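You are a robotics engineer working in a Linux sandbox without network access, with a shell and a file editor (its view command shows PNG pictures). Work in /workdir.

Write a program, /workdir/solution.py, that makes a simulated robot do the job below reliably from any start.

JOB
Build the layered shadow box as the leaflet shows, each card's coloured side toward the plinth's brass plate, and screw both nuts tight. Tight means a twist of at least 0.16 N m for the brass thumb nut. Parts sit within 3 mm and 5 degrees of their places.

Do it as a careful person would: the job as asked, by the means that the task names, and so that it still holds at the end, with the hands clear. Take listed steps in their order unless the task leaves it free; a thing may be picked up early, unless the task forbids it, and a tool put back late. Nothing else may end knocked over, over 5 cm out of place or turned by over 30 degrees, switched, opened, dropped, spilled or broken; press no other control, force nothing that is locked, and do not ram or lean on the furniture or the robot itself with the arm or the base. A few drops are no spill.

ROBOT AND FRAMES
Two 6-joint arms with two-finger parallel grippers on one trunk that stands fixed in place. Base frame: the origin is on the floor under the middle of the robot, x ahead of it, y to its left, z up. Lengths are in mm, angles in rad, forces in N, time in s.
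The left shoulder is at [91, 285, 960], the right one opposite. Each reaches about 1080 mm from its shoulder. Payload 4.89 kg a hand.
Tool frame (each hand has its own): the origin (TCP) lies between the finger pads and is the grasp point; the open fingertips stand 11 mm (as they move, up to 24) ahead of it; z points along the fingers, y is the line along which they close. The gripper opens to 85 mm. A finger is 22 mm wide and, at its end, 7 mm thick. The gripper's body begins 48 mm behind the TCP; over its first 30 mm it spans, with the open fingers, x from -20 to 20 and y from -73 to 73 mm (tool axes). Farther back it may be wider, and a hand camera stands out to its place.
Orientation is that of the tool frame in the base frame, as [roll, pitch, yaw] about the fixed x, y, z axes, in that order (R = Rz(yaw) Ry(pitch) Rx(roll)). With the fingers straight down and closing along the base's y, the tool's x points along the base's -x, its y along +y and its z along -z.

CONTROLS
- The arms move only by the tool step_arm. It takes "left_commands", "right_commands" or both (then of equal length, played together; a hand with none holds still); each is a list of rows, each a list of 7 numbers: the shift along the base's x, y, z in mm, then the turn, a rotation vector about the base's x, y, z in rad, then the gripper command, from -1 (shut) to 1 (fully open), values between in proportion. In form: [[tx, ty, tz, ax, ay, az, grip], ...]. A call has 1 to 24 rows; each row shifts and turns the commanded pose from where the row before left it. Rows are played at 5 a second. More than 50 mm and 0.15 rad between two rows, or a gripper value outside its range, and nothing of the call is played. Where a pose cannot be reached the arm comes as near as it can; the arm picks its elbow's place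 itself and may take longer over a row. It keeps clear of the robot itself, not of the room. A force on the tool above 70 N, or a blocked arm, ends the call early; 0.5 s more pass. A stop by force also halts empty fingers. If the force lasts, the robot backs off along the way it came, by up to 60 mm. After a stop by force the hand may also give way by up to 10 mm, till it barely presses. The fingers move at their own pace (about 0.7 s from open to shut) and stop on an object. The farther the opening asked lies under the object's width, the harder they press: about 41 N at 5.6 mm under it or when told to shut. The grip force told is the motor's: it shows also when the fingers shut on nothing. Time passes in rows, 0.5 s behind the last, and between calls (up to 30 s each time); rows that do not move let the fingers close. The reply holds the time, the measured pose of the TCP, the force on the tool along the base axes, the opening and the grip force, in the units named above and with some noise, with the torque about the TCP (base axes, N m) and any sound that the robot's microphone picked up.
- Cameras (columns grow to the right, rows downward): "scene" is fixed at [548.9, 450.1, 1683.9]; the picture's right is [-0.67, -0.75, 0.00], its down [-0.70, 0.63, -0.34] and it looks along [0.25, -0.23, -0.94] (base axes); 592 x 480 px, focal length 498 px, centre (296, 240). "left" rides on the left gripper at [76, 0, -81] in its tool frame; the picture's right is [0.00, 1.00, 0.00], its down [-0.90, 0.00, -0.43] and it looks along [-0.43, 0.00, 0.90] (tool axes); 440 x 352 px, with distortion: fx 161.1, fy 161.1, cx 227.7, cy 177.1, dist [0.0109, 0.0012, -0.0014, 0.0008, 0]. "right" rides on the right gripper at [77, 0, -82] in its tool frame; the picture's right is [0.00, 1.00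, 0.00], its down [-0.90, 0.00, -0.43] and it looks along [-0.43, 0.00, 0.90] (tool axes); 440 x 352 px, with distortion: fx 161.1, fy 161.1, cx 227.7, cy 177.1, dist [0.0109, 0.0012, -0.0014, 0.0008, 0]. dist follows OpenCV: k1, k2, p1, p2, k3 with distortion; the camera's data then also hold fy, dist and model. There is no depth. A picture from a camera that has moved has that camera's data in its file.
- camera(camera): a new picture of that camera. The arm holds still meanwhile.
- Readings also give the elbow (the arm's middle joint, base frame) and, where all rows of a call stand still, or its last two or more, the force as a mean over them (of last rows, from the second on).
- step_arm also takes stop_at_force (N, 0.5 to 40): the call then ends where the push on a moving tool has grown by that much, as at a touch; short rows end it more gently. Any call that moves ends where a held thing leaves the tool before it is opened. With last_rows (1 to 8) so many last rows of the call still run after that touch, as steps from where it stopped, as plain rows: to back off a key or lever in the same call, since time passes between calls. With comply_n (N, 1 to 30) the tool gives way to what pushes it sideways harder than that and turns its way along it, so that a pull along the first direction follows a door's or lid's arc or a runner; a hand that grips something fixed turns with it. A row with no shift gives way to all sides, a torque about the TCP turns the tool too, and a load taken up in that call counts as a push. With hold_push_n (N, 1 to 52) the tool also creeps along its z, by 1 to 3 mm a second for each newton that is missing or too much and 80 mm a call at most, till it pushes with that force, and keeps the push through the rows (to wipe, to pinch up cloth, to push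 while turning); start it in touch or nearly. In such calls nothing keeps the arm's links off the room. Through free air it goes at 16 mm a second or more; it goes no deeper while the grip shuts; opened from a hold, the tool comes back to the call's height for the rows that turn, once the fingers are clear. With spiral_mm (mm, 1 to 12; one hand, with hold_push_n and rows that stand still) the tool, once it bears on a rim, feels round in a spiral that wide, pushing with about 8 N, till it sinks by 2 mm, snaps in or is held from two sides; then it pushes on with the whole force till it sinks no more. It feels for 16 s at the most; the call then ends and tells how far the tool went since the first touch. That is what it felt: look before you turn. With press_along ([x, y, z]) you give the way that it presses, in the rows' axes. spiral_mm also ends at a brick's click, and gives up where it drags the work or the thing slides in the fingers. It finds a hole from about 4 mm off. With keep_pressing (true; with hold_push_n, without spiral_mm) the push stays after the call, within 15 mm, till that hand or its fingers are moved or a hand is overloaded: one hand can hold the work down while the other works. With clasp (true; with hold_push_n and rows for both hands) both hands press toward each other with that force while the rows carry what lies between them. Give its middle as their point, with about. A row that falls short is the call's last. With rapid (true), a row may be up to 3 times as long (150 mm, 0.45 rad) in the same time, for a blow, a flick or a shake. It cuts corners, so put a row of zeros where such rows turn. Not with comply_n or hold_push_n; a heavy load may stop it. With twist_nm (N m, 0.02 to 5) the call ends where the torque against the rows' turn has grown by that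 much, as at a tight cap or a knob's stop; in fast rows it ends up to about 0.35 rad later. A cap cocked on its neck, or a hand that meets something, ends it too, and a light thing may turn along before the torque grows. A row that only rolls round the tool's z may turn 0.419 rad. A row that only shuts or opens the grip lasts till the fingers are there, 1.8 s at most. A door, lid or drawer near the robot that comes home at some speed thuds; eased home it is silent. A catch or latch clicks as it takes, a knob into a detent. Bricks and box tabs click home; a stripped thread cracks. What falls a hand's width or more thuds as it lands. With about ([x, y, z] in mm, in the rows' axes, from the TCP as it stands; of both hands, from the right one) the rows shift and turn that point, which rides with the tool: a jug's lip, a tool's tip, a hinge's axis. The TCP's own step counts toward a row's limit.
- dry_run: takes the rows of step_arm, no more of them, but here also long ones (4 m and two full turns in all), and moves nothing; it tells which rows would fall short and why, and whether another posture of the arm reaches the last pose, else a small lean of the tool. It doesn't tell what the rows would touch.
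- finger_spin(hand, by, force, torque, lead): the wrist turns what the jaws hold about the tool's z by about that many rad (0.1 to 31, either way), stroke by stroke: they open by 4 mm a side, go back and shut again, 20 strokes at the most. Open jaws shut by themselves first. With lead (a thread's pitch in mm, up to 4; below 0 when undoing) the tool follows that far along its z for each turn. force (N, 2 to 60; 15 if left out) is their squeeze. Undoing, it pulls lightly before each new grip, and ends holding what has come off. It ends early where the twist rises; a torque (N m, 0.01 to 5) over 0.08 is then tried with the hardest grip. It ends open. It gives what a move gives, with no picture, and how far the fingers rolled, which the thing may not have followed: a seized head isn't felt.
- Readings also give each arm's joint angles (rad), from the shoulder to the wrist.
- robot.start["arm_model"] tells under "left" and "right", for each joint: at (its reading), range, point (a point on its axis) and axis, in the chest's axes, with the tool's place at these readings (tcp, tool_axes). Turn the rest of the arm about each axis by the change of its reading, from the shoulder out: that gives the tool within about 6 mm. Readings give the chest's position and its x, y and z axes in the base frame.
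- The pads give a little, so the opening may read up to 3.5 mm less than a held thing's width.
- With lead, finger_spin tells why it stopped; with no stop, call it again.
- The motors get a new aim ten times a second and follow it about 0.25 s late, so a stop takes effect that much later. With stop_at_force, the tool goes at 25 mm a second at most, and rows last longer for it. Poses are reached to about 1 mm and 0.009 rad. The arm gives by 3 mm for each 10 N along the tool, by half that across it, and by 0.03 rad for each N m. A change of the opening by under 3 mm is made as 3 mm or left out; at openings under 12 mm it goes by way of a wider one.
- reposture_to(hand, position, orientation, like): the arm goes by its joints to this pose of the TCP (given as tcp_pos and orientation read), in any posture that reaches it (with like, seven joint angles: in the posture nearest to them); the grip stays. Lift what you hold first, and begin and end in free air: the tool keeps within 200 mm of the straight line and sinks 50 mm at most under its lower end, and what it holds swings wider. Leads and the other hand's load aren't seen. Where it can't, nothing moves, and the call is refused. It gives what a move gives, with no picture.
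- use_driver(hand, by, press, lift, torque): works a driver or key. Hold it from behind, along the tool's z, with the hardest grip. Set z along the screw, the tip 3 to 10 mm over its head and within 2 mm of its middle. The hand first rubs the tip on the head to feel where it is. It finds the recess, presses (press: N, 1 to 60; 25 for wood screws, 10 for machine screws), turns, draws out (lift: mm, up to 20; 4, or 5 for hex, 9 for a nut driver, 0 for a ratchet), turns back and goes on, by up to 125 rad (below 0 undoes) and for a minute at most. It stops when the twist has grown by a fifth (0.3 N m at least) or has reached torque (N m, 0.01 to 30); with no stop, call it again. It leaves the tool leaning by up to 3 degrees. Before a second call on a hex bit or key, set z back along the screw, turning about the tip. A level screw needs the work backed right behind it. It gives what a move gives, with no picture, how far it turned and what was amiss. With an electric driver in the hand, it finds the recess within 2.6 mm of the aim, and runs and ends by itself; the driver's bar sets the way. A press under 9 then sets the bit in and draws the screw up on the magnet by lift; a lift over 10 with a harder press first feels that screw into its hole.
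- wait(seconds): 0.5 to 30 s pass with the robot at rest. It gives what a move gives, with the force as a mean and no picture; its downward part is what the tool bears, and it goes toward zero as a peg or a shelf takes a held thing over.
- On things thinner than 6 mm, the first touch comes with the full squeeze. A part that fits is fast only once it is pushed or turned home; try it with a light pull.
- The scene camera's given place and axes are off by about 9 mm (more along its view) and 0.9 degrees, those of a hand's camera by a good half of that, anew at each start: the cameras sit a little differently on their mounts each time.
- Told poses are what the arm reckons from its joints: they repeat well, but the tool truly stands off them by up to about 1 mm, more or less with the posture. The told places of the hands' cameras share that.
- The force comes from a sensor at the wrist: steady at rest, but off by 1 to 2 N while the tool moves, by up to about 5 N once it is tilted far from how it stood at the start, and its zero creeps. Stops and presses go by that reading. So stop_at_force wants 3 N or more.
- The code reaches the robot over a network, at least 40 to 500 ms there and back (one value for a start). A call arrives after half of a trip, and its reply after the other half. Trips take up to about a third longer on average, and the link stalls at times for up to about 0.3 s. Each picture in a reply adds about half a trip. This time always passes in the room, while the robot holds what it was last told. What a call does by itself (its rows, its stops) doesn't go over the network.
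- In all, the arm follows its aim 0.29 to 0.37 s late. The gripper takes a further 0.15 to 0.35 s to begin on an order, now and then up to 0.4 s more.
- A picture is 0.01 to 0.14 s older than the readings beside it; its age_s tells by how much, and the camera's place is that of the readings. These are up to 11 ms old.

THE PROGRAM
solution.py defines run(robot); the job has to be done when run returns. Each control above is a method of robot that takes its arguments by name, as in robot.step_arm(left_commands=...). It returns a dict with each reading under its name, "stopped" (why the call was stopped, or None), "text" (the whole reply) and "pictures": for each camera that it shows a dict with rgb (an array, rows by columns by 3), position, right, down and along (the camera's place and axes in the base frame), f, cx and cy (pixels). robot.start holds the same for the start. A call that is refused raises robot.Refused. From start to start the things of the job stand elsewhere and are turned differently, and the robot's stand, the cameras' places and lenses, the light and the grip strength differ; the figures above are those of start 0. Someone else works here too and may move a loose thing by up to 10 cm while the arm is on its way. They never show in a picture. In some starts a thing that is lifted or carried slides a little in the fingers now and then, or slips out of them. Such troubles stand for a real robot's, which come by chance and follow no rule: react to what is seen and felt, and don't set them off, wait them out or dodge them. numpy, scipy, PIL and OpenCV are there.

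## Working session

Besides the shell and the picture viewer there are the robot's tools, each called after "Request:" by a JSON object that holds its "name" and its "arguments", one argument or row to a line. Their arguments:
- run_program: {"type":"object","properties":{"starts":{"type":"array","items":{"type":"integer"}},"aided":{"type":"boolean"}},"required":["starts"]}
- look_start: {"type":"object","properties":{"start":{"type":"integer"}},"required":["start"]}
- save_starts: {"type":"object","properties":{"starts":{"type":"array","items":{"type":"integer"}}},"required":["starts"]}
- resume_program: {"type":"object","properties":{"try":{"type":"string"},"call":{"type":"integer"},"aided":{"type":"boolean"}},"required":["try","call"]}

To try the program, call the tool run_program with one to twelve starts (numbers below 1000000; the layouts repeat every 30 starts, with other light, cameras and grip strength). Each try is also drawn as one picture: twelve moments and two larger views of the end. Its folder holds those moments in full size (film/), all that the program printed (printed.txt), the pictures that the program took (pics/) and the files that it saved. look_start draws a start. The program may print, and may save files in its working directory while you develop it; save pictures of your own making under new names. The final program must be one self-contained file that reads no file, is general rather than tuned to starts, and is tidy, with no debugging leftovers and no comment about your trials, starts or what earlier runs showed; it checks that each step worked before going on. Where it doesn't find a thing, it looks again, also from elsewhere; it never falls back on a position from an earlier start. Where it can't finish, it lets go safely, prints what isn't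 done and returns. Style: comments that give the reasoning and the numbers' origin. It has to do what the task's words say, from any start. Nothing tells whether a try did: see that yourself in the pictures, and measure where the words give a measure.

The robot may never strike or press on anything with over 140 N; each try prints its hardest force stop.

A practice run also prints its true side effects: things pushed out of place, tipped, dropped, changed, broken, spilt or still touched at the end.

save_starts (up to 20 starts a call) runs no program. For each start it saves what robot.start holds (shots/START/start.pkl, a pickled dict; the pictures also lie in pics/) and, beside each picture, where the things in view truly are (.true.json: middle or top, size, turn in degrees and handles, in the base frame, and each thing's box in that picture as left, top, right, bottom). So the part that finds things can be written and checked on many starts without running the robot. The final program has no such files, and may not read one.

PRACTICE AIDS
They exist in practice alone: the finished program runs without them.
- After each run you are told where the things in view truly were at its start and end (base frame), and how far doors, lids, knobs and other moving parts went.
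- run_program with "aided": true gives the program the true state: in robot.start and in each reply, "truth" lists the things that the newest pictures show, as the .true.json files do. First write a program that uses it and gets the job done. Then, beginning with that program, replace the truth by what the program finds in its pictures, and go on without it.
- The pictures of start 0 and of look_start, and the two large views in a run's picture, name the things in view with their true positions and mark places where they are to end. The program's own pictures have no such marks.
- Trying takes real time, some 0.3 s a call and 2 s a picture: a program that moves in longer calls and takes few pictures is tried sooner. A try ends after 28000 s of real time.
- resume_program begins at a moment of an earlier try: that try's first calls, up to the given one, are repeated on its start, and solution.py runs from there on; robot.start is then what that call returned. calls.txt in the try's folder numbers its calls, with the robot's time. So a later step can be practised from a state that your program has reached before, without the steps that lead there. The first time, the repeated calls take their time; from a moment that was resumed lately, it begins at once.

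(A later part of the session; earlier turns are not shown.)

```bash
cd /workdir; cat src/c_job.py
```

```text
# ------------------------------------------------------------------------------- the scene


class World:
    """What is known of the things on the table, and the latest readings."""

    def __init__(self, robot):
        self.robot = robot
        self.readings = robot.start
        self.things = []
        self.built = {}             # parts on the plinth -> their poses in the plinth's frame
        self.left, self.right = Arm(self, "left"), Arm(self, "right")

    def all(self, kind):
        return [thing for thing in self.things if thing.kind == kind]

    def one(self, kind):
        return self.all(kind)[0]

    @property
    def room_wall(self):
        return self.one("table").place[1] + ROOM_WALL if self.all("table") else np.inf

    def family(self, thing):
        """The thing with all that is built on it."""
        return [thing, *self.built] if thing.kind == "plinth" else [thing]

    def put(self, thing, pose):
        """Note a thing's pose; what is built on the plinth goes with the plinth."""
        thing.pose = pose
        if thing.kind == "plinth":
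            for part, seat in self.built.items():
                part.pose = pose @ seat

    @contextlib.contextmanager
    def supposing(self, poses):
        """Plan for a while as if these things had these poses."""
        real = {thing: thing.pose for thing in self.things}
        for thing, pose in poses.items():
            self.put(thing, pose)
        try:
            yield
        finally:
            for thing, pose in real.items():
                thing.pose = pose

    def obstacles(self, arm, *without):
        other = (self.right if arm is self.left else self.left).boxes()
        return Boxes.join([Boxes(other.frames[0], other.half + 15)]
                          + [thing.boxes for thing in self.things if thing not in without])


# ------------------------------------------------------------------------------- grasps

OPEN = {"wall": 38.0, "card": 20.0, "roof": 30.0, "nut": 32.0}
LIFT = {"wall": 40.0, "card": 26.0, "roof": 30.0, "nut": 25.0}     # clears pin or holder


class Grasps:
    """One way, or an array of ways, to take a part.

    tool: the tool's pose in the part's frame as the part lies.
    hold: the part's pose in the tool's frame once the pads have squared it up.
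    """

    def __init__(self, part, tool, hold, penalty):
        self.part, self.tool, self.hold, self.penalty = part, tool, hold, penalty

    def __getitem__(self, index):
        return Grasps(self.part, self.tool[index], self.hold[index], self.penalty[index])

    @property
    def pose(self):
        return self.part.pose @ self.tool

    @property
    def out(self):
        """From the grasp to where the fingers are clear of the part."""
        if self.part.kind == "nut":
            return -30 * self.pose[..., :3, 2]
        return (32 if self.part.kind == "card" else 48) * (self.pose @ self.hold)[..., :3, 2]

    @property
    def lift(self):
        up = Z if self.part.kind == "nut" else unit(self.out)
        return LIFT[self.part.kind] * up


def top_grasps(part, deeper=0):
    """Grasps across the top of a wall, card or roof.

    The pads lie flat on both faces, so the tool may lean within the part's plane. That
    shortens the reach and keeps the forearm off the room's wall. A card also has 4 degrees
    of play in its holder, and tipping it toward the robot adds reach.
    """
    heading, height, depth, most, offsets, tips = {
        "card": (0, CARD_HEIGHT - 6, 10, 50, range(-45, 46, 15), (0, -3.5, 3.5)),
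        "wall": (90, WALL_HEIGHT - 10, 14, 30, (0,), (0,)),
        "roof": (0, CREST_TOP - 12, 11, 20, (0,), (0,))}[part.kind]
    side, lean, offset, tip = np.array(list(itertools.product(
        (0, 180), range(-most, most + 1, 10), offsets, tips)), float).T
    tool = (turn(Z, heading + side) @ shift(offset, 0, height) @ turn(Y, lean) @ DOWN
            @ shift(0, 0, depth + deeper - fingertip(GRIP_WIDTH[part.kind])))
    return Grasps(part, turn(X, tip) @ tool, inv(tool),
                  0.12 * abs(lean) + 0.1 * abs(offset) + abs(tip))


def nut_grasps(nut, heading, lean=0.0, tip=0.0, aside=0.0, depth=6.5):
    """Grasps across a nut's head.

    The tool leans from the nut's axis about the closing line, and the closing line is tipped
    out of the head's plane, which the squeeze makes good by tipping the nut. The head's
    middle lies `depth` inside the fingertips and `aside` of the pads' middle.
    """
    head = shift(0, 0, NUT_HEAD) @ turn(Z, heading)
    tool = turn(Y, lean) @ DOWN @ shift(-aside, 0, depth - fingertip(GRIP_WIDTH["nut"]))
    penalty = 0.05 * abs(lean) + 0.2 * abs(tip) + 0.2 * abs(aside) + 0.5 * abs(depth - 6.5)
    return Grasps(nut, head @ turn(X, tip) @ tool, inv(head @ tool), penalty + 0 * heading)


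# ------------------------------------------------------------------------------- the job

HOVER = {"wall": ROD_TOP - PLINTH_TOP + 8, "card": WALL_HEIGHT + 9, "roof": 28.0, "nut": 19.0}


def wall_seat(end):
    return shift(end * WALL_X, 0, PLINTH_TOP) @ turn(Z, 90 + 90 * end)


def card_seat(layer):
    return shift(0, GROOVE_PITCH * (3 - layer), PLINTH_TOP)


def nut_seat(end):
    return shift(end * ROD_X, 0, PLINTH_TOP + WALL_HEIGHT + ROOF_THICKNESS)


ROOF_SEAT = shift(0, 0, PLINTH_TOP + WALL_HEIGHT)


def both(first, second):
    """Joint merit of two stages: a fault in either outweighs any ease."""
    faults = np.minimum(first, 0) + np.minimum(second, 0)
    return np.where(faults < 0, faults, first + second)


class Job:
    def __init__(self, robot):
        self.world = World(robot)
        self.arm, self.helper = self.world.left, self.world.right
        self.sight = Sight(self.world)
        self.seats = {}             # walls, cards and roof -> their poses in the plinth's frame
        self.done = []

    @property
    def plinth(self):
        return self.world.one("plinth")

    # -- choosing

    def rate(self, stages, part):
        """Merit of each of several ways to handle the part, given as arrays of tool poses to
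        pass. It is below zero for a way that touches something or is out of reach, and the
        lower the worse, so that a search can climb out."""
        spare = np.min([self.arm.spare(poses) for poses in stages], axis=0)
        gap = np.full(len(spare), -30.0)
        fixed = self.world.obstacles(self.arm, part)
        near = np.flatnonzero(spare > -30)
        for first in range(0, len(near), 200):
            some = near[first:first + 200]
            gap[some] = np.min([self.arm.boxes(poses[some], OPEN[part.kind]).gap(fixed, 10.0)
                                for poses in stages], axis=0)
        fault = np.minimum(gap - 1.0, 0) + 0.5 * np.minimum(spare, 0)
        ease = 30 + 2 * np.minimum(gap, 3) + 0.5 * gap + 0.35 * np.minimum(spare, 25)
        return np.where(fault < 0, fault, ease)

    def rate_taking(self, grasps):
        poses = grasps.pose
        merit = self.rate([poses, shift(grasps.out) @ poses, shift(grasps.lift) @ poses],
                          grasps.part)
        return np.where(merit > 0, merit - grasps.penalty, merit)

    def choose_top_grasp(self, part, seats):
        """The best (merit, grasp, seat) for moving a wall, card or roof to one of the seats."""
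        grasps = top_grasps(part)
        taking = self.rate_taking(grasps)
        options = []
        for seat in seats:
            over = shift(HOVER[part.kind] * Z) @ self.plinth.pose @ seat @ inv(grasps.hold)
            merit = both(taking, self.rate([over], part))
            options.append((merit.max(), grasps[np.argmax(merit)], seat))
        return max(options, key=lambda option: option[0])

    def choose_nut_grasp(self, nut, rests):
        """The best (merit, grasp, rest) for moving a nut to one of the resting poses.

        In a tight place the free grasps are few, so they are found by drawing grasps at
        random, again and again around the best so far.
        """
        low, high = np.array([(0, -170, -15, -6, 2), (360, 170, 15, 6, 7.5)], float)
        dice = np.random.default_rng(0)
        numbers = dice.uniform(low, high, (3000, 5))
        for spread in (0.06, 0.04, 0.025, 0.015, 0.01, 0.0):
            grasps = nut_grasps(nut, *numbers.T)
            taking = self.rate_taking(grasps)
            grasps, numbers, taking = (a[np.argsort(-taking)[:150]] for a in (grasps, numbers, taking))
            setting = np.array([self.rate([shift(Z) @ rest @ inv(grasps.hold)], nut) for rest in rests])
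            merit = both(taking, setting.max(0))
            best = np.argmax(merit)
            elite = numbers[np.argsort(-merit)[:25]]
            around = np.repeat(elite, 16, axis=0)
            around += spread * (high - low) * dice.normal(size=around.shape) * (1, 1, 3, 3, 3)
            around[:, 0] %= 360
            numbers = np.vstack([elite, np.clip(around, low, high)])
        return merit[best], grasps[best], rests[np.argmax(setting[:, best])]

    # -- taking and setting down

    def grip(self, grasp):
        """Look again from close by, and grip the part."""
        part, arm = grasp.part, self.arm
        arm.travel(shift(grasp.out) @ grasp.pose, OPEN[part.kind])
        if not self.sight.confirm(part):
            raise Trouble(f"the {part.name} is not where it was")
        arm.settle(shift(grasp.out) @ grasp.pose, fingertip(GRIP_WIDTH[part.kind]) * Z)
        if arm.feel(-grasp.out, 6):
            raise Trouble(f"the fingers met something on their way to the {part.name}")
        arm.grip(0.0)
        if abs(arm.opening - GRIP_WIDTH[part.kind]) > 2:
            raise Trouble(f"the fingers closed to {arm.opening:.1f} mm on the {part.name}")
        arm.load, arm.hold = part, grasp.hold
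        self.sight.note("gripped")

    def take(self, grasp):
        self.grip(grasp)
        self.arm.follow([shift(grasp.lift) @ self.arm.pose], step=10.0)
        self.sight.note("lifted")

    def hover(self, seat):
        """Bring the load over its seat, and correct by what the cameras show of both."""
        arm = self.arm

        def goal():
            return shift(HOVER[arm.load.kind] * Z) @ self.plinth.pose @ seat @ inv(arm.hold)

        arm.travel(goal())
        for _ in range(3):
            aimed = goal()
            self.sight.check_load()
            arm.settle(goal(), arm.hold[:3, 3])
            way, spin = between(aimed, goal())
            if norm(way) < 2 and norm(spin) < 1.5:
                break

    def above_seat(self, seat):
        return self.arm.load.place[2] - (self.plinth.pose @ seat)[2, 3]

    def lower(self, seat, height, force, speed=25.0):
        """Lower the load to this height over its seat; returns whether it got there."""
        self.arm.feel((height - self.above_seat(seat)) * Z, force, speed)
        return self.above_seat(seat) < height + 1.5

    def feel_for_rod(self, spiral):
        """Press lightly and circle until the load's hole finds the rod."""
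        self.arm.play(self.arm.rows() * 3, hold_push_n=6, spiral_mm=spiral,
                      press_along=[0, 0, -1])

    def let_go(self, seat, opening):
        part = self.arm.load
        self.arm.release(opening)
        self.world.built[part] = seat
        part.pose = self.plinth.pose @ seat
        self.back_off()

    def back_off(self, distance=35.0):
        """Draw the hand up, or up and back where straight up is out of reach."""
        pose = self.arm.pose
        goals = np.array([shift(distance * Z) @ pose, pose @ shift(-distance * Z)])
        self.arm.follow([goals[0] if self.arm.spare(goals)[0] > 0 else goals[1]], step=15.0)

    def attempt(self, what, step, part):
        """Run a step until it works; after a mishap get clear and find the part again."""
        for _ in range(4):
            try:
                step()
                self.done.append(what)
                self.sight.note("done " + what)
                return
            except Trouble as trouble:
                print(f"{what}: {trouble}")
                self.recover(part)
        raise GiveUp(f"{what} failed four times")

    def recover(self, part):
        if self.arm.load is None:
            self.arm.grip(max(self.arm.opening, OPEN.get(part.kind, 40.0)))
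            self.back_off()
            self.sight.find_again(part)
        else:
            self.back_off(15.0)

    # -- the walls

    def fit_wall(self, wall):
        seat = self.seats[wall]
        if self.arm.load is None:
            self.take(self.planned(wall, [seat])[0])
        self.hover(seat)
        for _ in range(4):
            if self.lower(seat, 1.0, 8) or self.above_seat(seat) < 8:
                break
            self.sight.note("caught")
            self.feel_for_rod(4)
        else:
            raise Trouble("the wall does not slide down its rod")
        # Left alone, a wall that stands on the rims of its dowel holes drops home.
        self.let_go(seat, OPEN["wall"])
        self.sight.check_seated(wall)

    def planned(self, part, seats):
        merit, grasp, seat = self.choose_top_grasp(part, seats)
        if merit < 0:
            raise GiveUp(f"the {part.name} cannot be reached")
        return grasp, seat

    # -- the plinth

    def within_reach(self, pose):
        """Whether all that is left can be fitted to a plinth in this pose, with some reserve."""
        with self.world.supposing({self.plinth: shift(6 * X) @ pose}):
            return all(self.choose_top_grasp(part, [seat])[0] > 0
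                       for part, seat in self.seats.items() if part not in self.world.built)

    def better_plinth_pose(self):
        """Where the plinth should stand, or None if it stands well enough.

        It has to face roughly toward or away from the robot, for the right hand to see the
        cards go in, and the grooves at its back must be within reach.
        """
        board = self.world.one("board").pose
        now = inv(board) @ self.plinth.pose
        askew = (yaw_of(now) + 90 + 180) % 360 - 180
        if min(abs(askew), 180 - abs(askew)) < 25 and self.within_reach(self.plinth.pose):
            return None
        for x in np.arange(min(now[0, 3], 80), -40, -8):
            pose = board @ shift(x, 0, 0) @ turn(Z, -90 if abs(askew) < 120 else 90)
            if self.within_reach(pose):
                return pose
        raise GiveUp("there is no place for the plinth within reach")

    def plinth_way(self, goal):
        """Plinth poses to the goal: slide to where there is most room, turn, slide on."""
        start, world = self.plinth.pose, self.world
        fixed = Boxes.join([thing.boxes for thing in world.things if thing not in world.built
                            and thing.kind in ("holder", "pin", "card", "wall", "leaflet")])
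        ways = []
        for x, y in itertools.product(range(-36, 25, 6), (-6, 0, 6)):
            arrive, leave = start.copy(), shift(x, y, 0) @ goal
            arrive[:3, 3] = leave[:3, 3]
            stops = [start, arrive, leave, goal] if norm(between(start, goal)[1]) > 10 else [start, goal]
            way = np.concatenate([sweep(a, b, 25.0)[1:] for a, b in zip(stops, stops[1:])])
            boxes = SOLIDS["plinth"].at(way)
            # Nudging the loose roof does no harm, as it is looked for again before it is taken.
            room = boxes.gap(fixed, 6.0).min() + 0.3 * boxes.gap(world.one("roof").boxes, 4.0).min()
            ways.append((room - 0.01 * np.hypot(x, y), way))
        return max(ways, key=lambda option: option[0])[1]

    def drag_plinth(self, wall):
        """Slide the plinth to a better place; the wall on its rod and pegs is the handle."""
        arm = self.arm
        for _ in range(3):
            goal = self.better_plinth_pose()
            if goal is None:
                return
            way = self.plinth_way(goal) @ self.world.built[wall]
            grasps = top_grasps(wall, deeper=15)
            reach = np.min([arm.spare(pose @ grasps.tool) for pose in way], axis=0)
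            merit = both(self.rate_taking(grasps), np.minimum(reach, 25))
            if merit.max() < 0:
                break
            self.grip(grasps[np.argmax(merit)])
            poses = [arm.pose, *(way @ inv(arm.hold))]
            rows = [row for a, b in zip(poses, poses[1:]) for row in arm.rows(*between(a, b), 6.0, 3.0)]
            stopped = arm.play(rows + arm.rows() * 2, stop_at_force=30)
            self.sight.note(f"dragged {stopped} {arm.reading('ft_force')} {arm.reading('wrist_torque')}")
            self.world.put(self.plinth, arm.pose @ arm.hold @ inv(self.world.built[wall]))
            arm.release(OPEN["wall"])
            self.back_off(60.0)
            self.sight.find_again(self.plinth)
        if self.better_plinth_pose() is not None:
            raise GiveUp("the plinth cannot be brought within reach")

    # -- the cards

    def fit_card(self, card):
        seat, arm = self.seats[card], self.arm
        if arm.load is None:
            self.take(self.planned(card, [seat])[0])
        self.hover(seat)
        # The fingers do not fit between two cards, so they stop 3 mm over the walls' tops
        # and the card slides the last bit down its grooves.
        tips = carry(arm.pose, [(x, 0, fingertip(0)) for x in (-11, 11)])
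        room = tips[:, 2].min() - (self.plinth.pose @ ROOF_SEAT)[2, 3] - 3
        if not self.lower(seat, self.above_seat(seat) - room, 6):
            arm.follow([shift((HOVER["card"] - self.above_seat(seat)) * Z) @ arm.pose], step=10.0)
            raise Trouble(f"the {card.name} does not go into its grooves")
        self.let_go(seat, 14.0)
        self.sight.check_seated(card)

    # -- the roof

    def fit_roof(self, roof):
        if self.arm.load is None:
            grasp, self.seats[roof] = self.planned(roof, [ROOF_SEAT, ROOF_SEAT @ turn(Z, 180)])
            self.take(grasp)
        seat = self.seats[roof]
        self.hover(seat)
        for _ in range(3):
            # Slowly, and not quite down: landing flat on both walls gives a hard knock.
            if self.lower(seat, 3.0, 5, speed=6.0) or self.above_seat(seat) < 8:
                break
            self.sight.note("caught")
            self.feel_for_rod(3)
        else:
            raise Trouble("the roof does not slide down the rods")
        self.let_go(seat, OPEN["roof"])
        self.sight.check_seated(roof)

    # -- the nuts

    def spin_grasp(self, nut):
        """The best grasp along the nut's axis, as turning it needs, or None."""
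        grasps = nut_grasps(nut, np.arange(0.0, 360, 10))
        merit = self.rate_taking(grasps) - Posture(1, grasps.pose).roll / 90
        return grasps[np.argmax(merit)] if tilt_of(nut.pose) < 8 and merit.max() > 35 else None

    def free_spot(self, nut):
        """An open place on the board from which the nut is easy to take."""
        board = self.world.one("board")
        grid = np.array([(x, y) for x in range(-140, 1, 20) for y in range(-200, 201, 20)])
        spots = np.array([board.pose @ shift(x, y, 0) for x, y in grid])
        fixed = self.world.obstacles(self.arm, nut, board, self.world.one("table"))
        room = Boxes.of((-12, 12, -12, 12, 0, 120)).at(spots).gap(fixed, 70.0)
        reach = self.arm.spare(shift(30 * Z) @ spots @ DOWN)
        merit = room + np.minimum(reach, 40) - 0.1 * norm(grid - (-110, 0), axis=1)
        return spots[np.argmax(merit)]

    def plan_staging(self, nut):
        """The best (merit, grasp, rest) for moving a nut to the open, upright if possible.

        If the fingers can only get at its underside, it is first laid on its side with its
        top toward the robot, so that the next grasp can stand it up.
        """
        spot = self.free_spot(nut)
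        plan = self.choose_nut_grasp(nut, spot @ turn(Z, np.arange(0, 360, 60)))
        if plan[0] < 0 and tilt_of(nut.pose) > 60:
            rolled = turn(Y, -90) @ turn(Z, np.arange(0, 360, 20)) @ shift(-NUT_HEAD * Z)
            plan = self.choose_nut_grasp(nut, spot @ shift(12 * Z) @ rolled)
        return plan

    def stage_nut(self, nut):
        """Move a nut that lies askew or in a tight place to the open."""
        merit, grasp, rest = self.plan_staging(nut)
        self.sight.note(f"stage {nut.place} merit {merit:.1f} pen {grasp.penalty:.1f}")
        if merit < 0:
            raise GiveUp("a nut lies where the fingers cannot get at it")
        self.take(grasp)
        self.arm.travel(shift(25 * Z) @ rest @ inv(grasp.hold))
        self.sight.note("over spot")
        self.arm.feel(-24 * Z, 4, speed=15.0)
        self.arm.release(OPEN["nut"] + 4)
        nut.pose = rest
        self.arm.follow([self.arm.pose @ shift(-40 * Z)], step=15.0)
        self.sight.find_again(nut)

    def rescue_nuts(self):
        """Fetch the nuts that can be taken now but that the finished box would shut in."""
        finished = {part: self.plinth.pose @ seat for part, seat in self.seats.items()}
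        for nut in self.world.all("nut"):
            with self.world.supposing(finished):
                later = self.plan_staging(nut)[0]
            if later < 80 and self.plan_staging(nut)[0] > max(later + 4, 70):
                self.attempt("moving a nut to the open", lambda: self.stage_nut(nut), nut)

    def fit_nut(self, nut, end):
        arm = self.arm
        if arm.load is None:
            for _ in range(4):
                grasp = self.spin_grasp(nut)
                if grasp:
                    break
                self.stage_nut(nut)
            else:
                raise Trouble("the nut does not come to stand upright")
            self.take(grasp)
        # The nut is round, so the tool may come to the rod with any roll.
        seat = inv(self.plinth.pose) @ shift((self.plinth.pose @ nut_seat(end))[:3, 3])
        seat = seat @ inv(frame(np.zeros(3), Z, (inv(arm.hold) @ inv(DOWN))[:3, 0]))
        self.hover(seat)
        # The rod stands 12 mm over the roof, and the nut slips 6.5 mm onto it before it bites.
        for _ in range(3):
            self.lower(seat, 3.5, 3, speed=6.0)
            if self.above_seat(seat) < 8:
                break
            self.sight.note("caught")
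            self.feel_for_rod(3)
        else:
            raise Trouble("the nut does not go onto its rod")
        arm.load = None
        self.world.built[nut] = seat
        for _ in range(4):
            reply = self.world.robot.finger_spin(hand="left", by=31, force=15, torque=0.22, lead=1.0)
            stopped = arm.take(reply)
            self.sight.note(f"spin {stopped} {reply['fingers rolled']}")
            if stopped:
                break
        arm.asked = OPEN["nut"]
        nut.pose = self.plinth.pose @ seat
        self.back_off()
        self.sight.check_seated(nut)

    # -- all of it

    def run(self):
        world = self.world
        self.helper.travel(PARK)
        self.sight.survey()
        shoulder = Posture(1, DOWN[None]).shoulder
        ends = sorted((1, -1), key=lambda e: norm((self.plinth.pose @ wall_seat(e))[:3, 3] - shoulder))
        walls = sorted(world.all("wall"), key=lambda wall: wall.place[0])
        cards = sorted(world.all("card"), key=lambda card: LAYERS.index(card.name))
        roof = world.one("roof")
        self.seats = {**{wall: wall_seat(end) for wall, end in zip(walls, ends)},
                      **{card: card_seat(layer) for layer, card in enumerate(cards)},
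                      roof: ROOF_SEAT}
        self.rescue_nuts()
        self.attempt("the first wall", lambda: self.fit_wall(walls[0]), walls[0])
        self.attempt("placing the plinth", lambda: self.drag_plinth(walls[0]), self.plinth)
        self.attempt("the second wall", lambda: self.fit_wall(walls[1]), walls[1])
        self.helper.travel(self.sight.watch_pose())
        for card in cards:
            self.attempt(f"the {card.name}", lambda: self.fit_card(card), card)
        self.helper.travel(PARK)
        self.rescue_nuts()
        self.attempt("the roof", lambda: self.fit_roof(roof), roof)
        self.sight.find_nuts()
        for nut, end in zip(world.all("nut"), ends):
            self.attempt("a thumb nut", lambda: self.fit_nut(nut, end), nut)
        self.arm.travel(shift(600, 300, 1080) @ DOWN)


PARK = shift(480, -250, 1050) @ DOWN


def run(robot):
    job = Job(robot)
    try:
        job.run()
    except (GiveUp, Trouble) as reason:
        print(f"Stopped: {reason}. Done so far: {job.done}")
```

```bash
cd /workdir; cat dev/spy.py dev/only_survey.py dev/lab.py dev/par.sh dev/mont.py; cat dev/stub_sight.py; cat dev/mock.py; cat runs/012_start61/log.txt; ls runs/012_start61
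```

```text
# ---- development only: logging and picture saving
import pickle, time
_print = print
def log(*a):
    with open('log.txt', 'a') as f: _print(*a, file=f)
def print(*a):
    log('PRINT', *a); _print(*a)
np.set_printoptions(precision=1, suppress=True, linewidth=200)
_NAMES = {'yellow':'yellow card','pink':'pink card','purple':'purple card','blue':'blue card','green':'green card','black':'black card','pane':'clear pane'}
def _tname(t):
    for k in ('plinth','wall','roof','nut'):
        if k in t['name']: return k
    for k in _NAMES:
        if k in t['name']: return _NAMES[k]
_truth = []
def _vs(th):
    h = {'plinth':141,'wall':101,'card':100,'roof':38,'nut':15}.get(th.kind, 0); mid = carry(th.pose, (0, 0, h / 2))
    s = f"{th.name} {mid} yaw {yaw_of(th.pose):.1f} tilt {tilt_of(th.pose):.1f}"
    c = [t for t in _truth if _tname(t) == th.name]
    if c:
        t = min(c, key=lambda t: norm(t['centre'] - mid)); s += f" | err {mid - t['centre']} yaw {t['yaw']} tilt {t['tilt']}"
    return s
_look = Sight.look
_count = [0]
def look(self, hand='left'):
    import inspect
    w = self.world; rb = w.robot; tag = [f.function for f in inspect.stack()[1:7] if f.function not in ('look_from', 'look_at', 'wrapped', '<listcomp>', '<lambda>')][0]
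    class R:
        def camera(s, camera):
            s.r = rb.camera(camera=camera); return s.r
    w.robot = R()
    try: v = _look(self, hand); r = w.robot.r
    finally: w.robot = rb
    d = dict(r); d['state'] = {k: x for k, x in w.readings.items() if k not in ('pictures', 'text', 'truth')}
    d['things'] = [(t.name, t.kind, t.pose.copy()) for t in w.things]; d['load'] = w.things.index(w.left.load) if w.left.load else None; d['hold'] = w.left.hold
    d['built'] = {w.things.index(t): s for t, s in w.built.items()}; d['cameras'] = {k: (c.pose, c.white) for k, c in self.cameras.items()}
    pickle.dump(d, open(f'{_count[0]:03d}_{tag}_{hand}.pkl', 'wb')); v.number = _count[0]; _count[0] += 1
    _truth[:] = r.get('truth', [])
    return v
Sight.look = look
def _wrap(cls, name, before=False):
    f = getattr(cls, name, None)
    if f is None: return
    def wrapped(self, *a, **k):
        w = self.world; t0 = time.time(); out = 'raised'
        th = next((x for x in a if isinstance(x, Thing)), None) or next((x.part for x in a if isinstance(x, Grasps)), None) or w.left.load
        try:
            out = f(self, *a, **k); return out
        finally:
            o = out if isinstance(out, (bool, np.bool_, str, float)) else ''
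            log(f"t={w.readings['t']:.0f} #{_count[0]-1} {name} {o} {_vs(th) if th else ''} sup {getattr(self,'last',0):.2f} ({time.time()-t0:.0f}s)")
    setattr(cls, name, wrapped)
_support = Sight.support
def support(self, things, views):
    self.last = _support(self, things, views); return self.last
Sight.support = support
for _n in ('match', 'hunt', 'calibrate', 'face_plinth', 'confirm', 'check_load', 'check_seated', 'find_again', 'track_plinth', 'watch'): _wrap(Sight, _n)
for _n in ('feel_for_rod', 'stage_nut', 'drag_plinth', 'press_home'): _wrap(Job, _n)
def run(robot):
    job = Job(robot); job.helper.travel(PARK)
    try: job.sight.survey()
    except (GiveUp, Trouble) as e: print('stopped', e)
    for t in job.world.things:
        if t.kind in ('plinth','wall','card','roof','nut'): log(_vs(t))
"""offline lab: loads the sources and saved pictures with truth"""
import sys,glob,pickle,time,os,numpy as np,cv2
sys.path.insert(0,'/workdir/dev')
from mont import mont
np.set_printoptions(precision=2,suppress=True,linewidth=200)
for _f in ('a_base','b_vision','b_sight','c_job'): exec(compile(open(f'/workdir/src/{_f}.py').read(),_f,'exec'))
if not hasattr(Thing,'outline'): Thing.outline=property(lambda s:OUTLINES[s.name])
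NAMES={'yellow':'yellow card','pink':'pink card','purple':'purple card','blue':'blue card','green':'green card','black':'black card','pane':'clear pane'}
HH={'plinth':141,'wall':101,'card':100,'roof':38,'nut':15}
def t_kind(t):
    n=t['name']
    for k in ('plinth','wall','roof','nut'):
        if k in n: return k,k
    for k in NAMES:
        if k in n: return 'card',NAMES[k]
    return None,None
def t_pose(t):
    k,_=t_kind(t); h=HH[k]; R=turn(Z,t['yaw']); c=np.array(t['centre'],float)
    if k=='nut' and t['tilt']>3: R=turn(X,-t['tilt']) if t['tilt']>80 and c[1]>515 else turn(Y,-t['tilt'])
    P=shift(c)@R@shift(0,0,-h/2)
    for z in (749,740,769,870,878):
        if t['tilt']<=3 and abs(P[2,3]-z)<1.1: P[2,3]=z
    return P
def tool_pose(st,h):
    P=shift(st[h+'_tcp_pos']); P[:3,:3]=Rotation.from_euler('xyz',st[h+'_orientation']).as_matrix(); return P
def blinds_of(st):
    return Boxes.join([gripper_boxes(st[h+'_opening']).at(tool_pose(st,h)) for h in('left','right')])
def load_view(f,cams):
    d=pickle.load(open(f,'rb')); c,p=list(d['pictures'].items())[0]
    v=View(p,cams.setdefault(c,Camera()),blinds_of(d['state'])); v.d=d; v.name=f.split('/')[-1][:-4]; return v
RUNS=sorted(glob.glob('/workdir/runs/01[01]_start*'))
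def true_things(views):
    T={}
    for v in views:
        for t in v.d['truth']:
            k,n=t_kind(t)
            if k and not any(x.name==n and norm(x.place-t_pose(t)[:3,3])<8 for x in T.values()): T[len(T)]=Thing(n,k,t_pose(t))
    T=list(T.values()); y=[t for t in T if 'yellow' in t.name][0]; B=shift(y.place[0],y.place[1]-182,749)
    T+=[Thing('board','board',B)]+[Thing('holder','holder',B@shift(x,yy,0)@turn(Z,-90)) for x,yy in((-70,182),(0,182),(70,182),(140,182),(5,-182),(72,-182),(140,-182))]
    return T+[Thing('table','table',B@shift(0,0,-9)),Thing('leaflet','leaflet',B@shift(188.5,0,-9)@turn(Y,-60))]
def draw(v,things,s=3,others=(),reach=2):
    im=cv2.resize((v.light**(1/2.2)*255).astype(np.uint8)[...,::-1],None,fx=s,fy=s,interpolation=cv2.INTER_CUBIC).copy()
    for t in things:
        e=v.edges(OUTLINES[t.name],t.pose[None],Boxes.join([o.boxes for o in (*things,*others) if o is not t])); seen=e.seen
        if not len(seen): continue
        o,c=v.offsets(e,reach)
        for p,oo,cc in zip(v.project(seen),o,c):
            cv2.circle(im,tuple(np.round(((p+.5)*s-.5)*4).astype(int).tolist()),4,(0,255,0) if abs(oo)<.6 and cc>.1 else (0,0,255),-1,cv2.LINE_AA,2)
    return im
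def twist_of(P): return np.r_[P[:3,3],Rotation.from_matrix(P[:3,:3]).as_rotvec(degrees=True)]
class Replay:
    """stands in for the robot: hands out the saved pictures in order"""
    def __init__(s,files): s.files=list(files); s.start=None
    def camera(s,camera):
        d=pickle.load(open(s.files.pop(0),'rb')); s.world.readings=d['state']; s.d=d; return d
def replay_sight(files):
    rb=Replay(files); w=World(rb); rb.world=w; S=Sight(w); w.left.travel=lambda *a:None; return S
def err(x,T,up=None):
    c=[t for t in T if t.name==x.name]
    if not c: return None
    up=up or (0,0,{'card':100,'nut':10}.get(x.kind,0)); t=min(c,key=lambda t:norm(t.place-x.place))
    sp=between(t.pose,x.pose)[1]
    if x.kind=='nut': sp=np.degrees(np.cross(t.pose[:3,2],x.pose[:3,2]))+(t.pose[:3,2]@x.pose[:3,2]<0)*180
    elif x.kind in('roof','holder') or 'pane' in x.name: sp=min((between(t.pose,x.pose@h)[1] for h in HALF_TURNS[::3]),key=norm)
    return np.r_[carry(x.pose,up)-carry(t.pose,up),sp]
#!/bin/bash
# runs a script twice (halves 0 and 1) in parallel
export OMP_NUM_THREADS=1 OPENBLAS_NUM_THREADS=1
s=$1; shift
python $s 0 "$@" > /tmp/o0 2>&1 & python $s 1 "$@" > /tmp/o1 2>&1; wait; cat /tmp/o0 /tmp/o1
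import sys,cv2,numpy as np,pickle
def load(f):
    if f.endswith('.pkl'):
        r=pickle.load(open(f,'rb')); return list(r['pictures'].values())[0]['rgb'][:,:,::-1].copy()
    return cv2.imread(f)
def mont(ims,cols,s=1,out='/tmp/a.png',names=None):
    ims=[cv2.resize(i,None,fx=s,fy=s,interpolation=cv2.INTER_CUBIC) for i in ims]
    H=max(i.shape[0] for i in ims);W=max(i.shape[1] for i in ims)
    ims=[cv2.copyMakeBorder(i,0,H-i.shape[0],0,W-i.shape[1],0) for i in ims]
    if names:
        for i,n in zip(ims,names): cv2.putText(i,str(n),(3,14),0,.5,(0,0,255),1)
    while len(ims)%cols: ims.append(ims[0]*0)
    cv2.imwrite(out,np.vstack([np.hstack(ims[i:i+cols]) for i in range(0,len(ims),cols)]))
if __name__=='__main__':
    mont([load(f) for f in sys.argv[4:]],int(sys.argv[2]),float(sys.argv[3]),sys.argv[1],[f.split('/')[-1] for f in sys.argv[4:]])

import pickle
_print=print
def print(*a):
    with open('log.txt','a') as f: _print(*a,file=f)
    if str(a[0]).startswith('Stopped'): _print(*a)
_take=Arm.take
def take(self,reply):
    load=self.load; t0=self.world.readings['t']; p0=self.pose[:3,3]
    try: return _take(self,reply)
    except Slipped:
        print(f"  ## slip {load.name} call t {t0}..{reply['t']} from {p0} at {self.pose[:3,3]} {reply['stopped']}"); raise
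    finally:
        if self.load and self.hand=='left' and 'truth' in reply:
            c=[t for t in reply['truth'] if t_kind(t)[1]==load.name]; h={'wall':101,'card':100,'roof':38,'nut':15}[load.kind]; mid=carry(load.pose,(0,0,h/2))
            if c:
                t=min(c,key=lambda t:norm(t['centre']-mid)); off=self.pose[:3,:3].T@(t['centre']-mid); dt=t['tilt']-tilt_of(load.pose)
                key=np.r_[off,dt]
                if norm(key-getattr(self,'key',0))>2.2: print(f"  ## inhand t {reply['t']} {load.name} off(tool) {off} tilt {t['tilt']} vs {tilt_of(load.pose):.1f} tcp {self.pose[:3,3]}"); self.key=key
        elif self.hand=='left': self.key=0
Arm.take=take
np.set_printoptions(precision=1,suppress=True,linewidth=200)
NAMES={'yellow':'yellow card','pink':'pink card','purple':'purple card','blue':'blue card','green':'green card','black':'black card','pane':'clear pane'}
def t_kind(t):
    n=t['name']
    for k in ('plinth','wall','roof','nut'):
        if k in n: return k,k
    for k in NAMES:
        if k in n: return 'card',NAMES[k]
    return None,None
def t_pose(t):
    k,_=t_kind(t); h={'plinth':141,'wall':101,'card':100,'roof':38,'nut':15}[k]
    R=turn(Z,t['yaw'])
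    c=np.array(t['centre'],float)
    if k=='nut' and t['tilt']>3:
        R=turn(X,-t['tilt']) if t['tilt']>80 and c[1]>515 else turn(Y,-t['tilt'])
    P=shift(c)@R@shift(0,0,-h/2)
    if t['tilt']<=3 and abs(P[2,3]-749)<1.1: P[2,3]=749
    if t['tilt']<=3 and abs(P[2,3]-740)<1.1: P[2,3]=740
    return P
CAMERA=shift(76,0,-81)@frame(np.zeros(3),(-.431,0,.902),Y)
def aim(eye,target,up,above=15):
    """tool pose with the camera at eye and target `above` degrees over the picture's middle"""
    ahead=unit(np.asarray(target,float)-eye)
    return frame(eye,ahead,np.cross(ahead,up))@turn(X,-above)@inv(CAMERA)
class Sight:
    def __init__(s,world):
        s.w=world; s.n=0; s.seen={}; s.truth=list(world.robot.start.get('truth',[]))
        orig=world.robot.step_arm
    def shot(s,tag,cam='left'):
        r=s.w.robot.camera(camera=cam)
        d=dict(r); d['state']={k:v for k,v in s.w.readings.items() if k not in('pictures','text','truth')}
        d['things']=[(t.name,t.kind,t.pose.copy()) for t in s.w.things]; d['load']=s.w.left.load.name if s.w.left.load else None; d['hold']=s.w.left.hold
        pickle.dump(d,open(f'{s.n:03d}_{tag}_{cam}.pkl','wb')); s.n+=1
        s.truth=r['truth']; s.watch(); return r
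    def match(s,th,truth=None):
        c=[t for t in (truth or s.truth) if t_kind(t)[1]==th.name]
        if th.kind in('wall','nut'):
            o=[x for x in s.w.all(th.kind) if x is not th]
            c=[t for t in c if not any(norm(t_pose(t)[:3,3]-x.place)<12 for x in o)]
        return min(c,key=lambda t:norm(t_pose(t)[:3,3]-th.place)) if c else None
    def watch(s):
        for th in s.w.things:
            if th.kind in('plinth','wall','card','roof','nut') and th is not s.w.left.load:
                t=s.match(th)
                if t is None: continue
                key=(tuple(t['centre']),t['tilt'])
                if norm(t_pose(t)[:3,3]-th.place)>3 and s.seen.get(th)!=key:
                    print(f"  !! t={s.w.readings['t']} {th.name} expected {th.place} is",t['centre'],t['yaw'],t['tilt'])
                s.seen[th]=key
    def note(s,tag):
        a=s.w.left; x=''
        if a.load:
            t=s.match(a.load,s.w.readings.get('truth'))
            if t:
                h={'wall':101,'card':100,'roof':38,'nut':15}[a.load.kind]
                x=f"{a.load.name} off {np.array(t['centre'])-carry(a.load.pose,(0,0,h/2))} yaw {t['yaw']} tilt {t['tilt']}"
        print(f"t={s.w.readings['t']} {tag} tcp {a.pose[:3,3]} op {a.opening} {x}")
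    def survey(s):
        w=s.w; a=w.left; T=list(w.robot.start['truth'])
        a.travel(aim(np.array([570,300,1160.]),(800,300,749),-X),0.0); T+=s.shot('over')['truth']
        y=[t for t in T if 'yellow' in t['name']][0]; B=shift(y['centre'][0],y['centre'][1]-182,749)
        w.things=[Thing('board','board',B),Thing('table','table',B@shift(0,0,-9)),Thing('leaflet','leaflet',B@shift(188.5,0,-9)@turn(Y,-60))]
        for x,yy in((-70,182),(0,182),(70,182),(140,182),(5,-182),(72,-182),(140,-182)): w.things.append(Thing('holder','holder',B@shift(x,yy,0)@turn(Z,-90)))
        s.add(T)
        for t in w.all('wall'): w.things.append(Thing('pin','pin',t.pose@shift(-3,0,0)))
        for i,(e,t,u) in enumerate((((-220,110,270),(20,170,40),-X),((-20,60,300),(30,200,0),Y),((-200,0,230),(60,0,10),-X),((-20,-40,300),(0,-190,0),-Y),((-220,-120,270),(0,-170,40),-X))):
            a.travel(aim(carry(B,e),carry(B,t),u)); s.add(s.shot('survey')['truth'])
    def add(s,T):
        for t in T:
            k,n=t_kind(t)
            if k and not any(x.name==n and (k not in('wall','nut') or norm(x.place-t_pose(t)[:3,3])<12) for x in s.w.things) and len([x for x in s.w.things if x.name==n])<2: s.w.things.append(Thing(n,k,t_pose(t)))
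    def confirm(s,part):
        s.shot('confirm_'+part.kind); t=s.match(part)
        return t is not None and norm(t_pose(t)[:3,3]-part.place)<3
    def check_load(s):
        a=s.w.left; s.shot('hover_'+a.load.kind)
        t=s.match(a.load); h={'wall':101,'card':100,'roof':38,'nut':15}[a.load.kind]
        if a.load.kind=='card': s.shot('hover_card','right')
        p=s.match(s.w.one('plinth'))
        if p and norm(t_pose(p)[:3,3]-s.w.one('plinth').place)>2: s.w.put(s.w.one('plinth'),t_pose(p))
        s.note('hover')
        if t:
            off=np.array(t['centre'])-carry(a.load.pose,(0,0,h/2))
            if norm(off)>1.8:
                off=a.pose[:3,:3].T@off; off[1]=0; a.hold=shift(off)@a.hold; a.load.pose=a.pose@a.hold; print('  !! slid',off,t['tilt'])
    def check_seated(s,part):
        s.shot('seated_'+part.kind); t=s.match(part); print('   seated',part.name,t and (t['centre'],t['yaw'],t['tilt']))
    def find_again(s,part):
        a=s.w.left; B=s.w.one('board').pose
        c=np.clip(carry(inv(B),part.place),(-150,-150,0),(60,120,0))
        a.travel(aim(carry(B,c+(-120,0,290)),part.place,-X)); s.shot('again_'+part.kind); t=s.match(part)
        if t is None: s.shot('again','scene'); t=s.match(part)
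        if t is None: raise GiveUp('lost')
        print('   found',part.name,t['centre'],t['yaw'],t['tilt'])
        if t['tilt']>10 and part.kind!='nut': s.shot('fallen','scene'); raise GiveUp('fallen')
        part.pose=t_pose(t)
    def find_nuts(s):
        for n in s.w.all('nut'): s.find_again(n)
    def watch_pose(s):
        p=s.w.one('plinth').place
        return aim(p+(-320,-110,190),p+(0,0,130),Z,20)
"""kinematic mock robot, for testing the planning offline"""
import sys,pickle,json,glob,time,numpy as np
from scipy.spatial.transform import Rotation as Rot
def truth_of(s):
    T={}
    for f in glob.glob(f'/workdir/shots/{s}/pics/*.true.json'):
        for t in json.load(open(f))['things']: T[(t['name'],tuple(t['centre']))]=t
    return list(T.values())
class Mock:
    class Refused(Exception): pass
    def __init__(s,n,g):
        s.start=pickle.load(open(f'/workdir/shots/{n}/start.pkl','rb')); s.start['truth']=truth_of(n); s.st={k:v for k,v in s.start.items() if k!='pictures'}; s.g=g; s.calls=0; s.width=None
    def step_arm(s,left_commands=None,right_commands=None,**k):
        s.calls+=1; st=dict(s.st)
        for h,rows in(('left',left_commands),('right',right_commands)):
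            if not rows: continue
            assert len(rows)<=24
            p=np.array(st[h+'_tcp_pos'],float); R=Rot.from_euler('xyz',st[h+'_orientation'])
            for r in rows:
                assert np.linalg.norm(r[:3])<=50 and np.linalg.norm(r[3:6])<=.15 and -1<=r[6]<=1
                p+=r[:3]; R=Rot.from_rotvec(r[3:6])*R
            st[h+'_tcp_pos']=list(p); st[h+'_orientation']=list(R.as_euler('xyz')); w=42.5*(rows[-1][6]+1)
            if h=='left':
                if w>0: s.held=None
                elif st['left_opening']>0 and s.width: s.held=s.width; s.width=None
                w=max(w,getattr(s,'held',None) or 0)
            st[h+'_opening']=w; st['t']=round(st['t']+len(rows)*.2+.9,1)
        s.st=st; return st
    def finger_spin(s,**k):
        st=dict(s.st); st['stopped']='the twist at the wrist rose to the torque asked for'; st['fingers rolled']=36; s.st['left_opening']=st['left_opening']=35; s.st['t']+=140; return st
if __name__=='__main__':
    g={}; exec(open('/workdir/src/a_base.py').read()+open('/workdir/dev/stub_sight.py').read()+open('/workdir/src/c_job.py').read(),g)
    S=g['Sight']; V=len(sys.argv)<3
    S.shot=lambda s,*a:{'truth':s.w.robot.start['truth']}
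    def confirm(s,p): s.w.robot.width=g['GRIP_WIDTH'][p.kind]; return True
    S.confirm=confirm; S.check_load=lambda s:None; S.check_seated=lambda s,p:None; S.find_again=lambda s,p:print('   staged',p.place,round(g['tilt_of'](p.pose))) if s.w.left.asked==36 and s.w.robot.staged else None; S.find_nuts=lambda s:None
    def note(s,tag):
        a=s.w.left
        if tag.startswith(('stage','dragged')): print('  ',tag,s.w.one('plinth').place if 'drag' in tag else '', a.pose[:3,3] if 'drag' in tag else len(s.w.built))
        if tag=='gripped':
            s.w.robot.staged=a.load.kind=='nut'
            if V: print(f"  t={s.w.readings['t']} {a.load.name} tcp {a.pose[:3,3]} z {a.pose[:3,2]*10} x {a.pose[:3,0]} spare {a.spare(a.pose[None])}")
    S.note=note
    for n in sys.argv[1:]:
        t=time.time(); m=Mock(int(n),g); m.staged=False; print('== start',n); g['run'](m); print('   sim',m.st['t'],'calls',m.calls,'cpu',round(time.time()-t,1))
t=25 #5 calibrate   sup 0.83 (22s)
t=25 #5 match True roof [692.4 255.4 768. ] yaw 90.0 tilt 0.0 | err [-1.6  0.4  0. ] yaw -90.0 tilt 0 sup 0.65 (7s)
t=25 #5 match True plinth [853.8 255.2 819.5] yaw -90.0 tilt 0.0 | err [-1.2  0.2 -0.5] yaw -90.0 tilt 0 sup 0.62 (6s)
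t=25 #5 match False wall [657.3  72.8 799.5] yaw 0.3 tilt 0.0 | err [-1.7 -0.2  0.5] yaw 0.0 tilt 0 sup 0.64 (4s)
t=25 #5 match False wall [657.3  72.8 799.5] yaw 0.3 tilt 0.0 | err [-1.7 -0.2  0.5] yaw 0.0 tilt 0 sup 0.64 (4s)
t=56 #6 match False wall [717.4  72.5 799.5] yaw 179.8 tilt 0.0 | err [-1.6 -0.5  0.5] yaw 180.0 tilt 0 sup 0.54 (4s)
t=65 #7 match False wall [717.4  72.5 799.5] yaw 179.8 tilt 0.0 | err [-1.6 -0.5  0.5] yaw 180.0 tilt 0 sup 0.54 (3s)
t=65 #7 match False wall [717.4  72.6 799.5] yaw 179.8 tilt 0.0 | err [-1.6 -0.4  0.5] yaw 180.0 tilt 0 sup 0.54 (3s)
t=82 #8 match False wall [717.4  72.5 799.5] yaw 179.7 tilt 0.0 | err [-1.6 -0.5  0.5] yaw 180.0 tilt 0 sup 0.54 (4s)
t=82 #8 match False wall [717.4  72.7 799.5] yaw -180.0 tilt 0.0 | err [-1.6 -0.3  0.5] yaw 180.0 tilt 0 sup 0.54 (4s)
t=82 #8 match False wall [717.4  72.5 799.5] yaw 179.7 tilt 0.0 | err [-1.6 -0.5  0.5] yaw 180.0 tilt 0 sup 0.54 (5s)
t=82 #8 match False wall [657.3  72.8 799.5] yaw 0.3 tilt 0.0 | err [-1.7 -0.2  0.5] yaw 0.0 tilt 0 sup 0.62 (3s)
t=114 #9 match False wall [717.4  72.7 799.5] yaw -179.9 tilt 0.0 | err [-1.6 -0.3  0.5] yaw 180.0 tilt 0 sup 0.55 (4s)
t=114 #9 match False wall [717.4  72.7 799.5] yaw -180.0 tilt 0.0 | err [-1.6 -0.3  0.5] yaw 180.0 tilt 0 sup 0.55 (4s)
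t=136 #10 hunt raised wall [657.3  72.8 799.5] yaw 0.3 tilt 0.0 | err [-1.7 -0.2  0.5] yaw 0.0 tilt 0 sup 0.55 (162s)
PRINT stopped the wall is nowhere to be seen
yellow card [789.1 440.2 799. ] yaw -90.1 tilt 0.0 | err [-0.9  3.2  0. ] yaw -90.0 tilt 0
pink card [793.7  72.2 799. ] yaw -90.1 tilt 0.0 | err [-1.3 -0.8  0. ] yaw -90.0 tilt 0
purple card [929.1 436.1 799. ] yaw -90.1 tilt 0.0 | err [-0.9 -0.9  0. ] yaw -90.0 tilt 0
blue card [928.7  72.1 799. ] yaw -90.1 tilt 0.0 | err [-1.3 -0.9  0. ] yaw -90.0 tilt 0
green card [859.1 440.1 799. ] yaw -90.1 tilt 0.0 | err [-0.9  3.1  0. ] yaw -90.0 tilt 0
black card [719.1 436.3 799. ] yaw 89.9 tilt 0.0 | err [-0.9 -0.7  0. ] yaw -90.0 tilt 0
clear pane [860.7  72.1 799. ] yaw 89.9 tilt 0.0 | err [-1.3 -0.9  0. ] yaw -90.0 tilt 0
roof [692.4 255.4 768. ] yaw 90.0 tilt 0.0 | err [-1.6  0.4  0. ] yaw -90.0 tilt 0
plinth [853.8 255.2 819.5] yaw -90.0 tilt 0.0 | err [-1.2  0.2 -0.5] yaw -90.0 tilt 0
000_calibrate_left.pkl
001_calibrate_left.pkl
002_calibrate_left.pkl
003_calibrate_left.pkl
004_calibrate_left.pkl
005_calibrate_left.pkl
006_hunt_left.pkl
007_hunt_left.pkl
008_hunt_left.pkl
009_hunt_left.pkl
010_hunt_left.pkl
calls.txt
film
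film.png
log.txt
pics
printed.txt
solution.py
```

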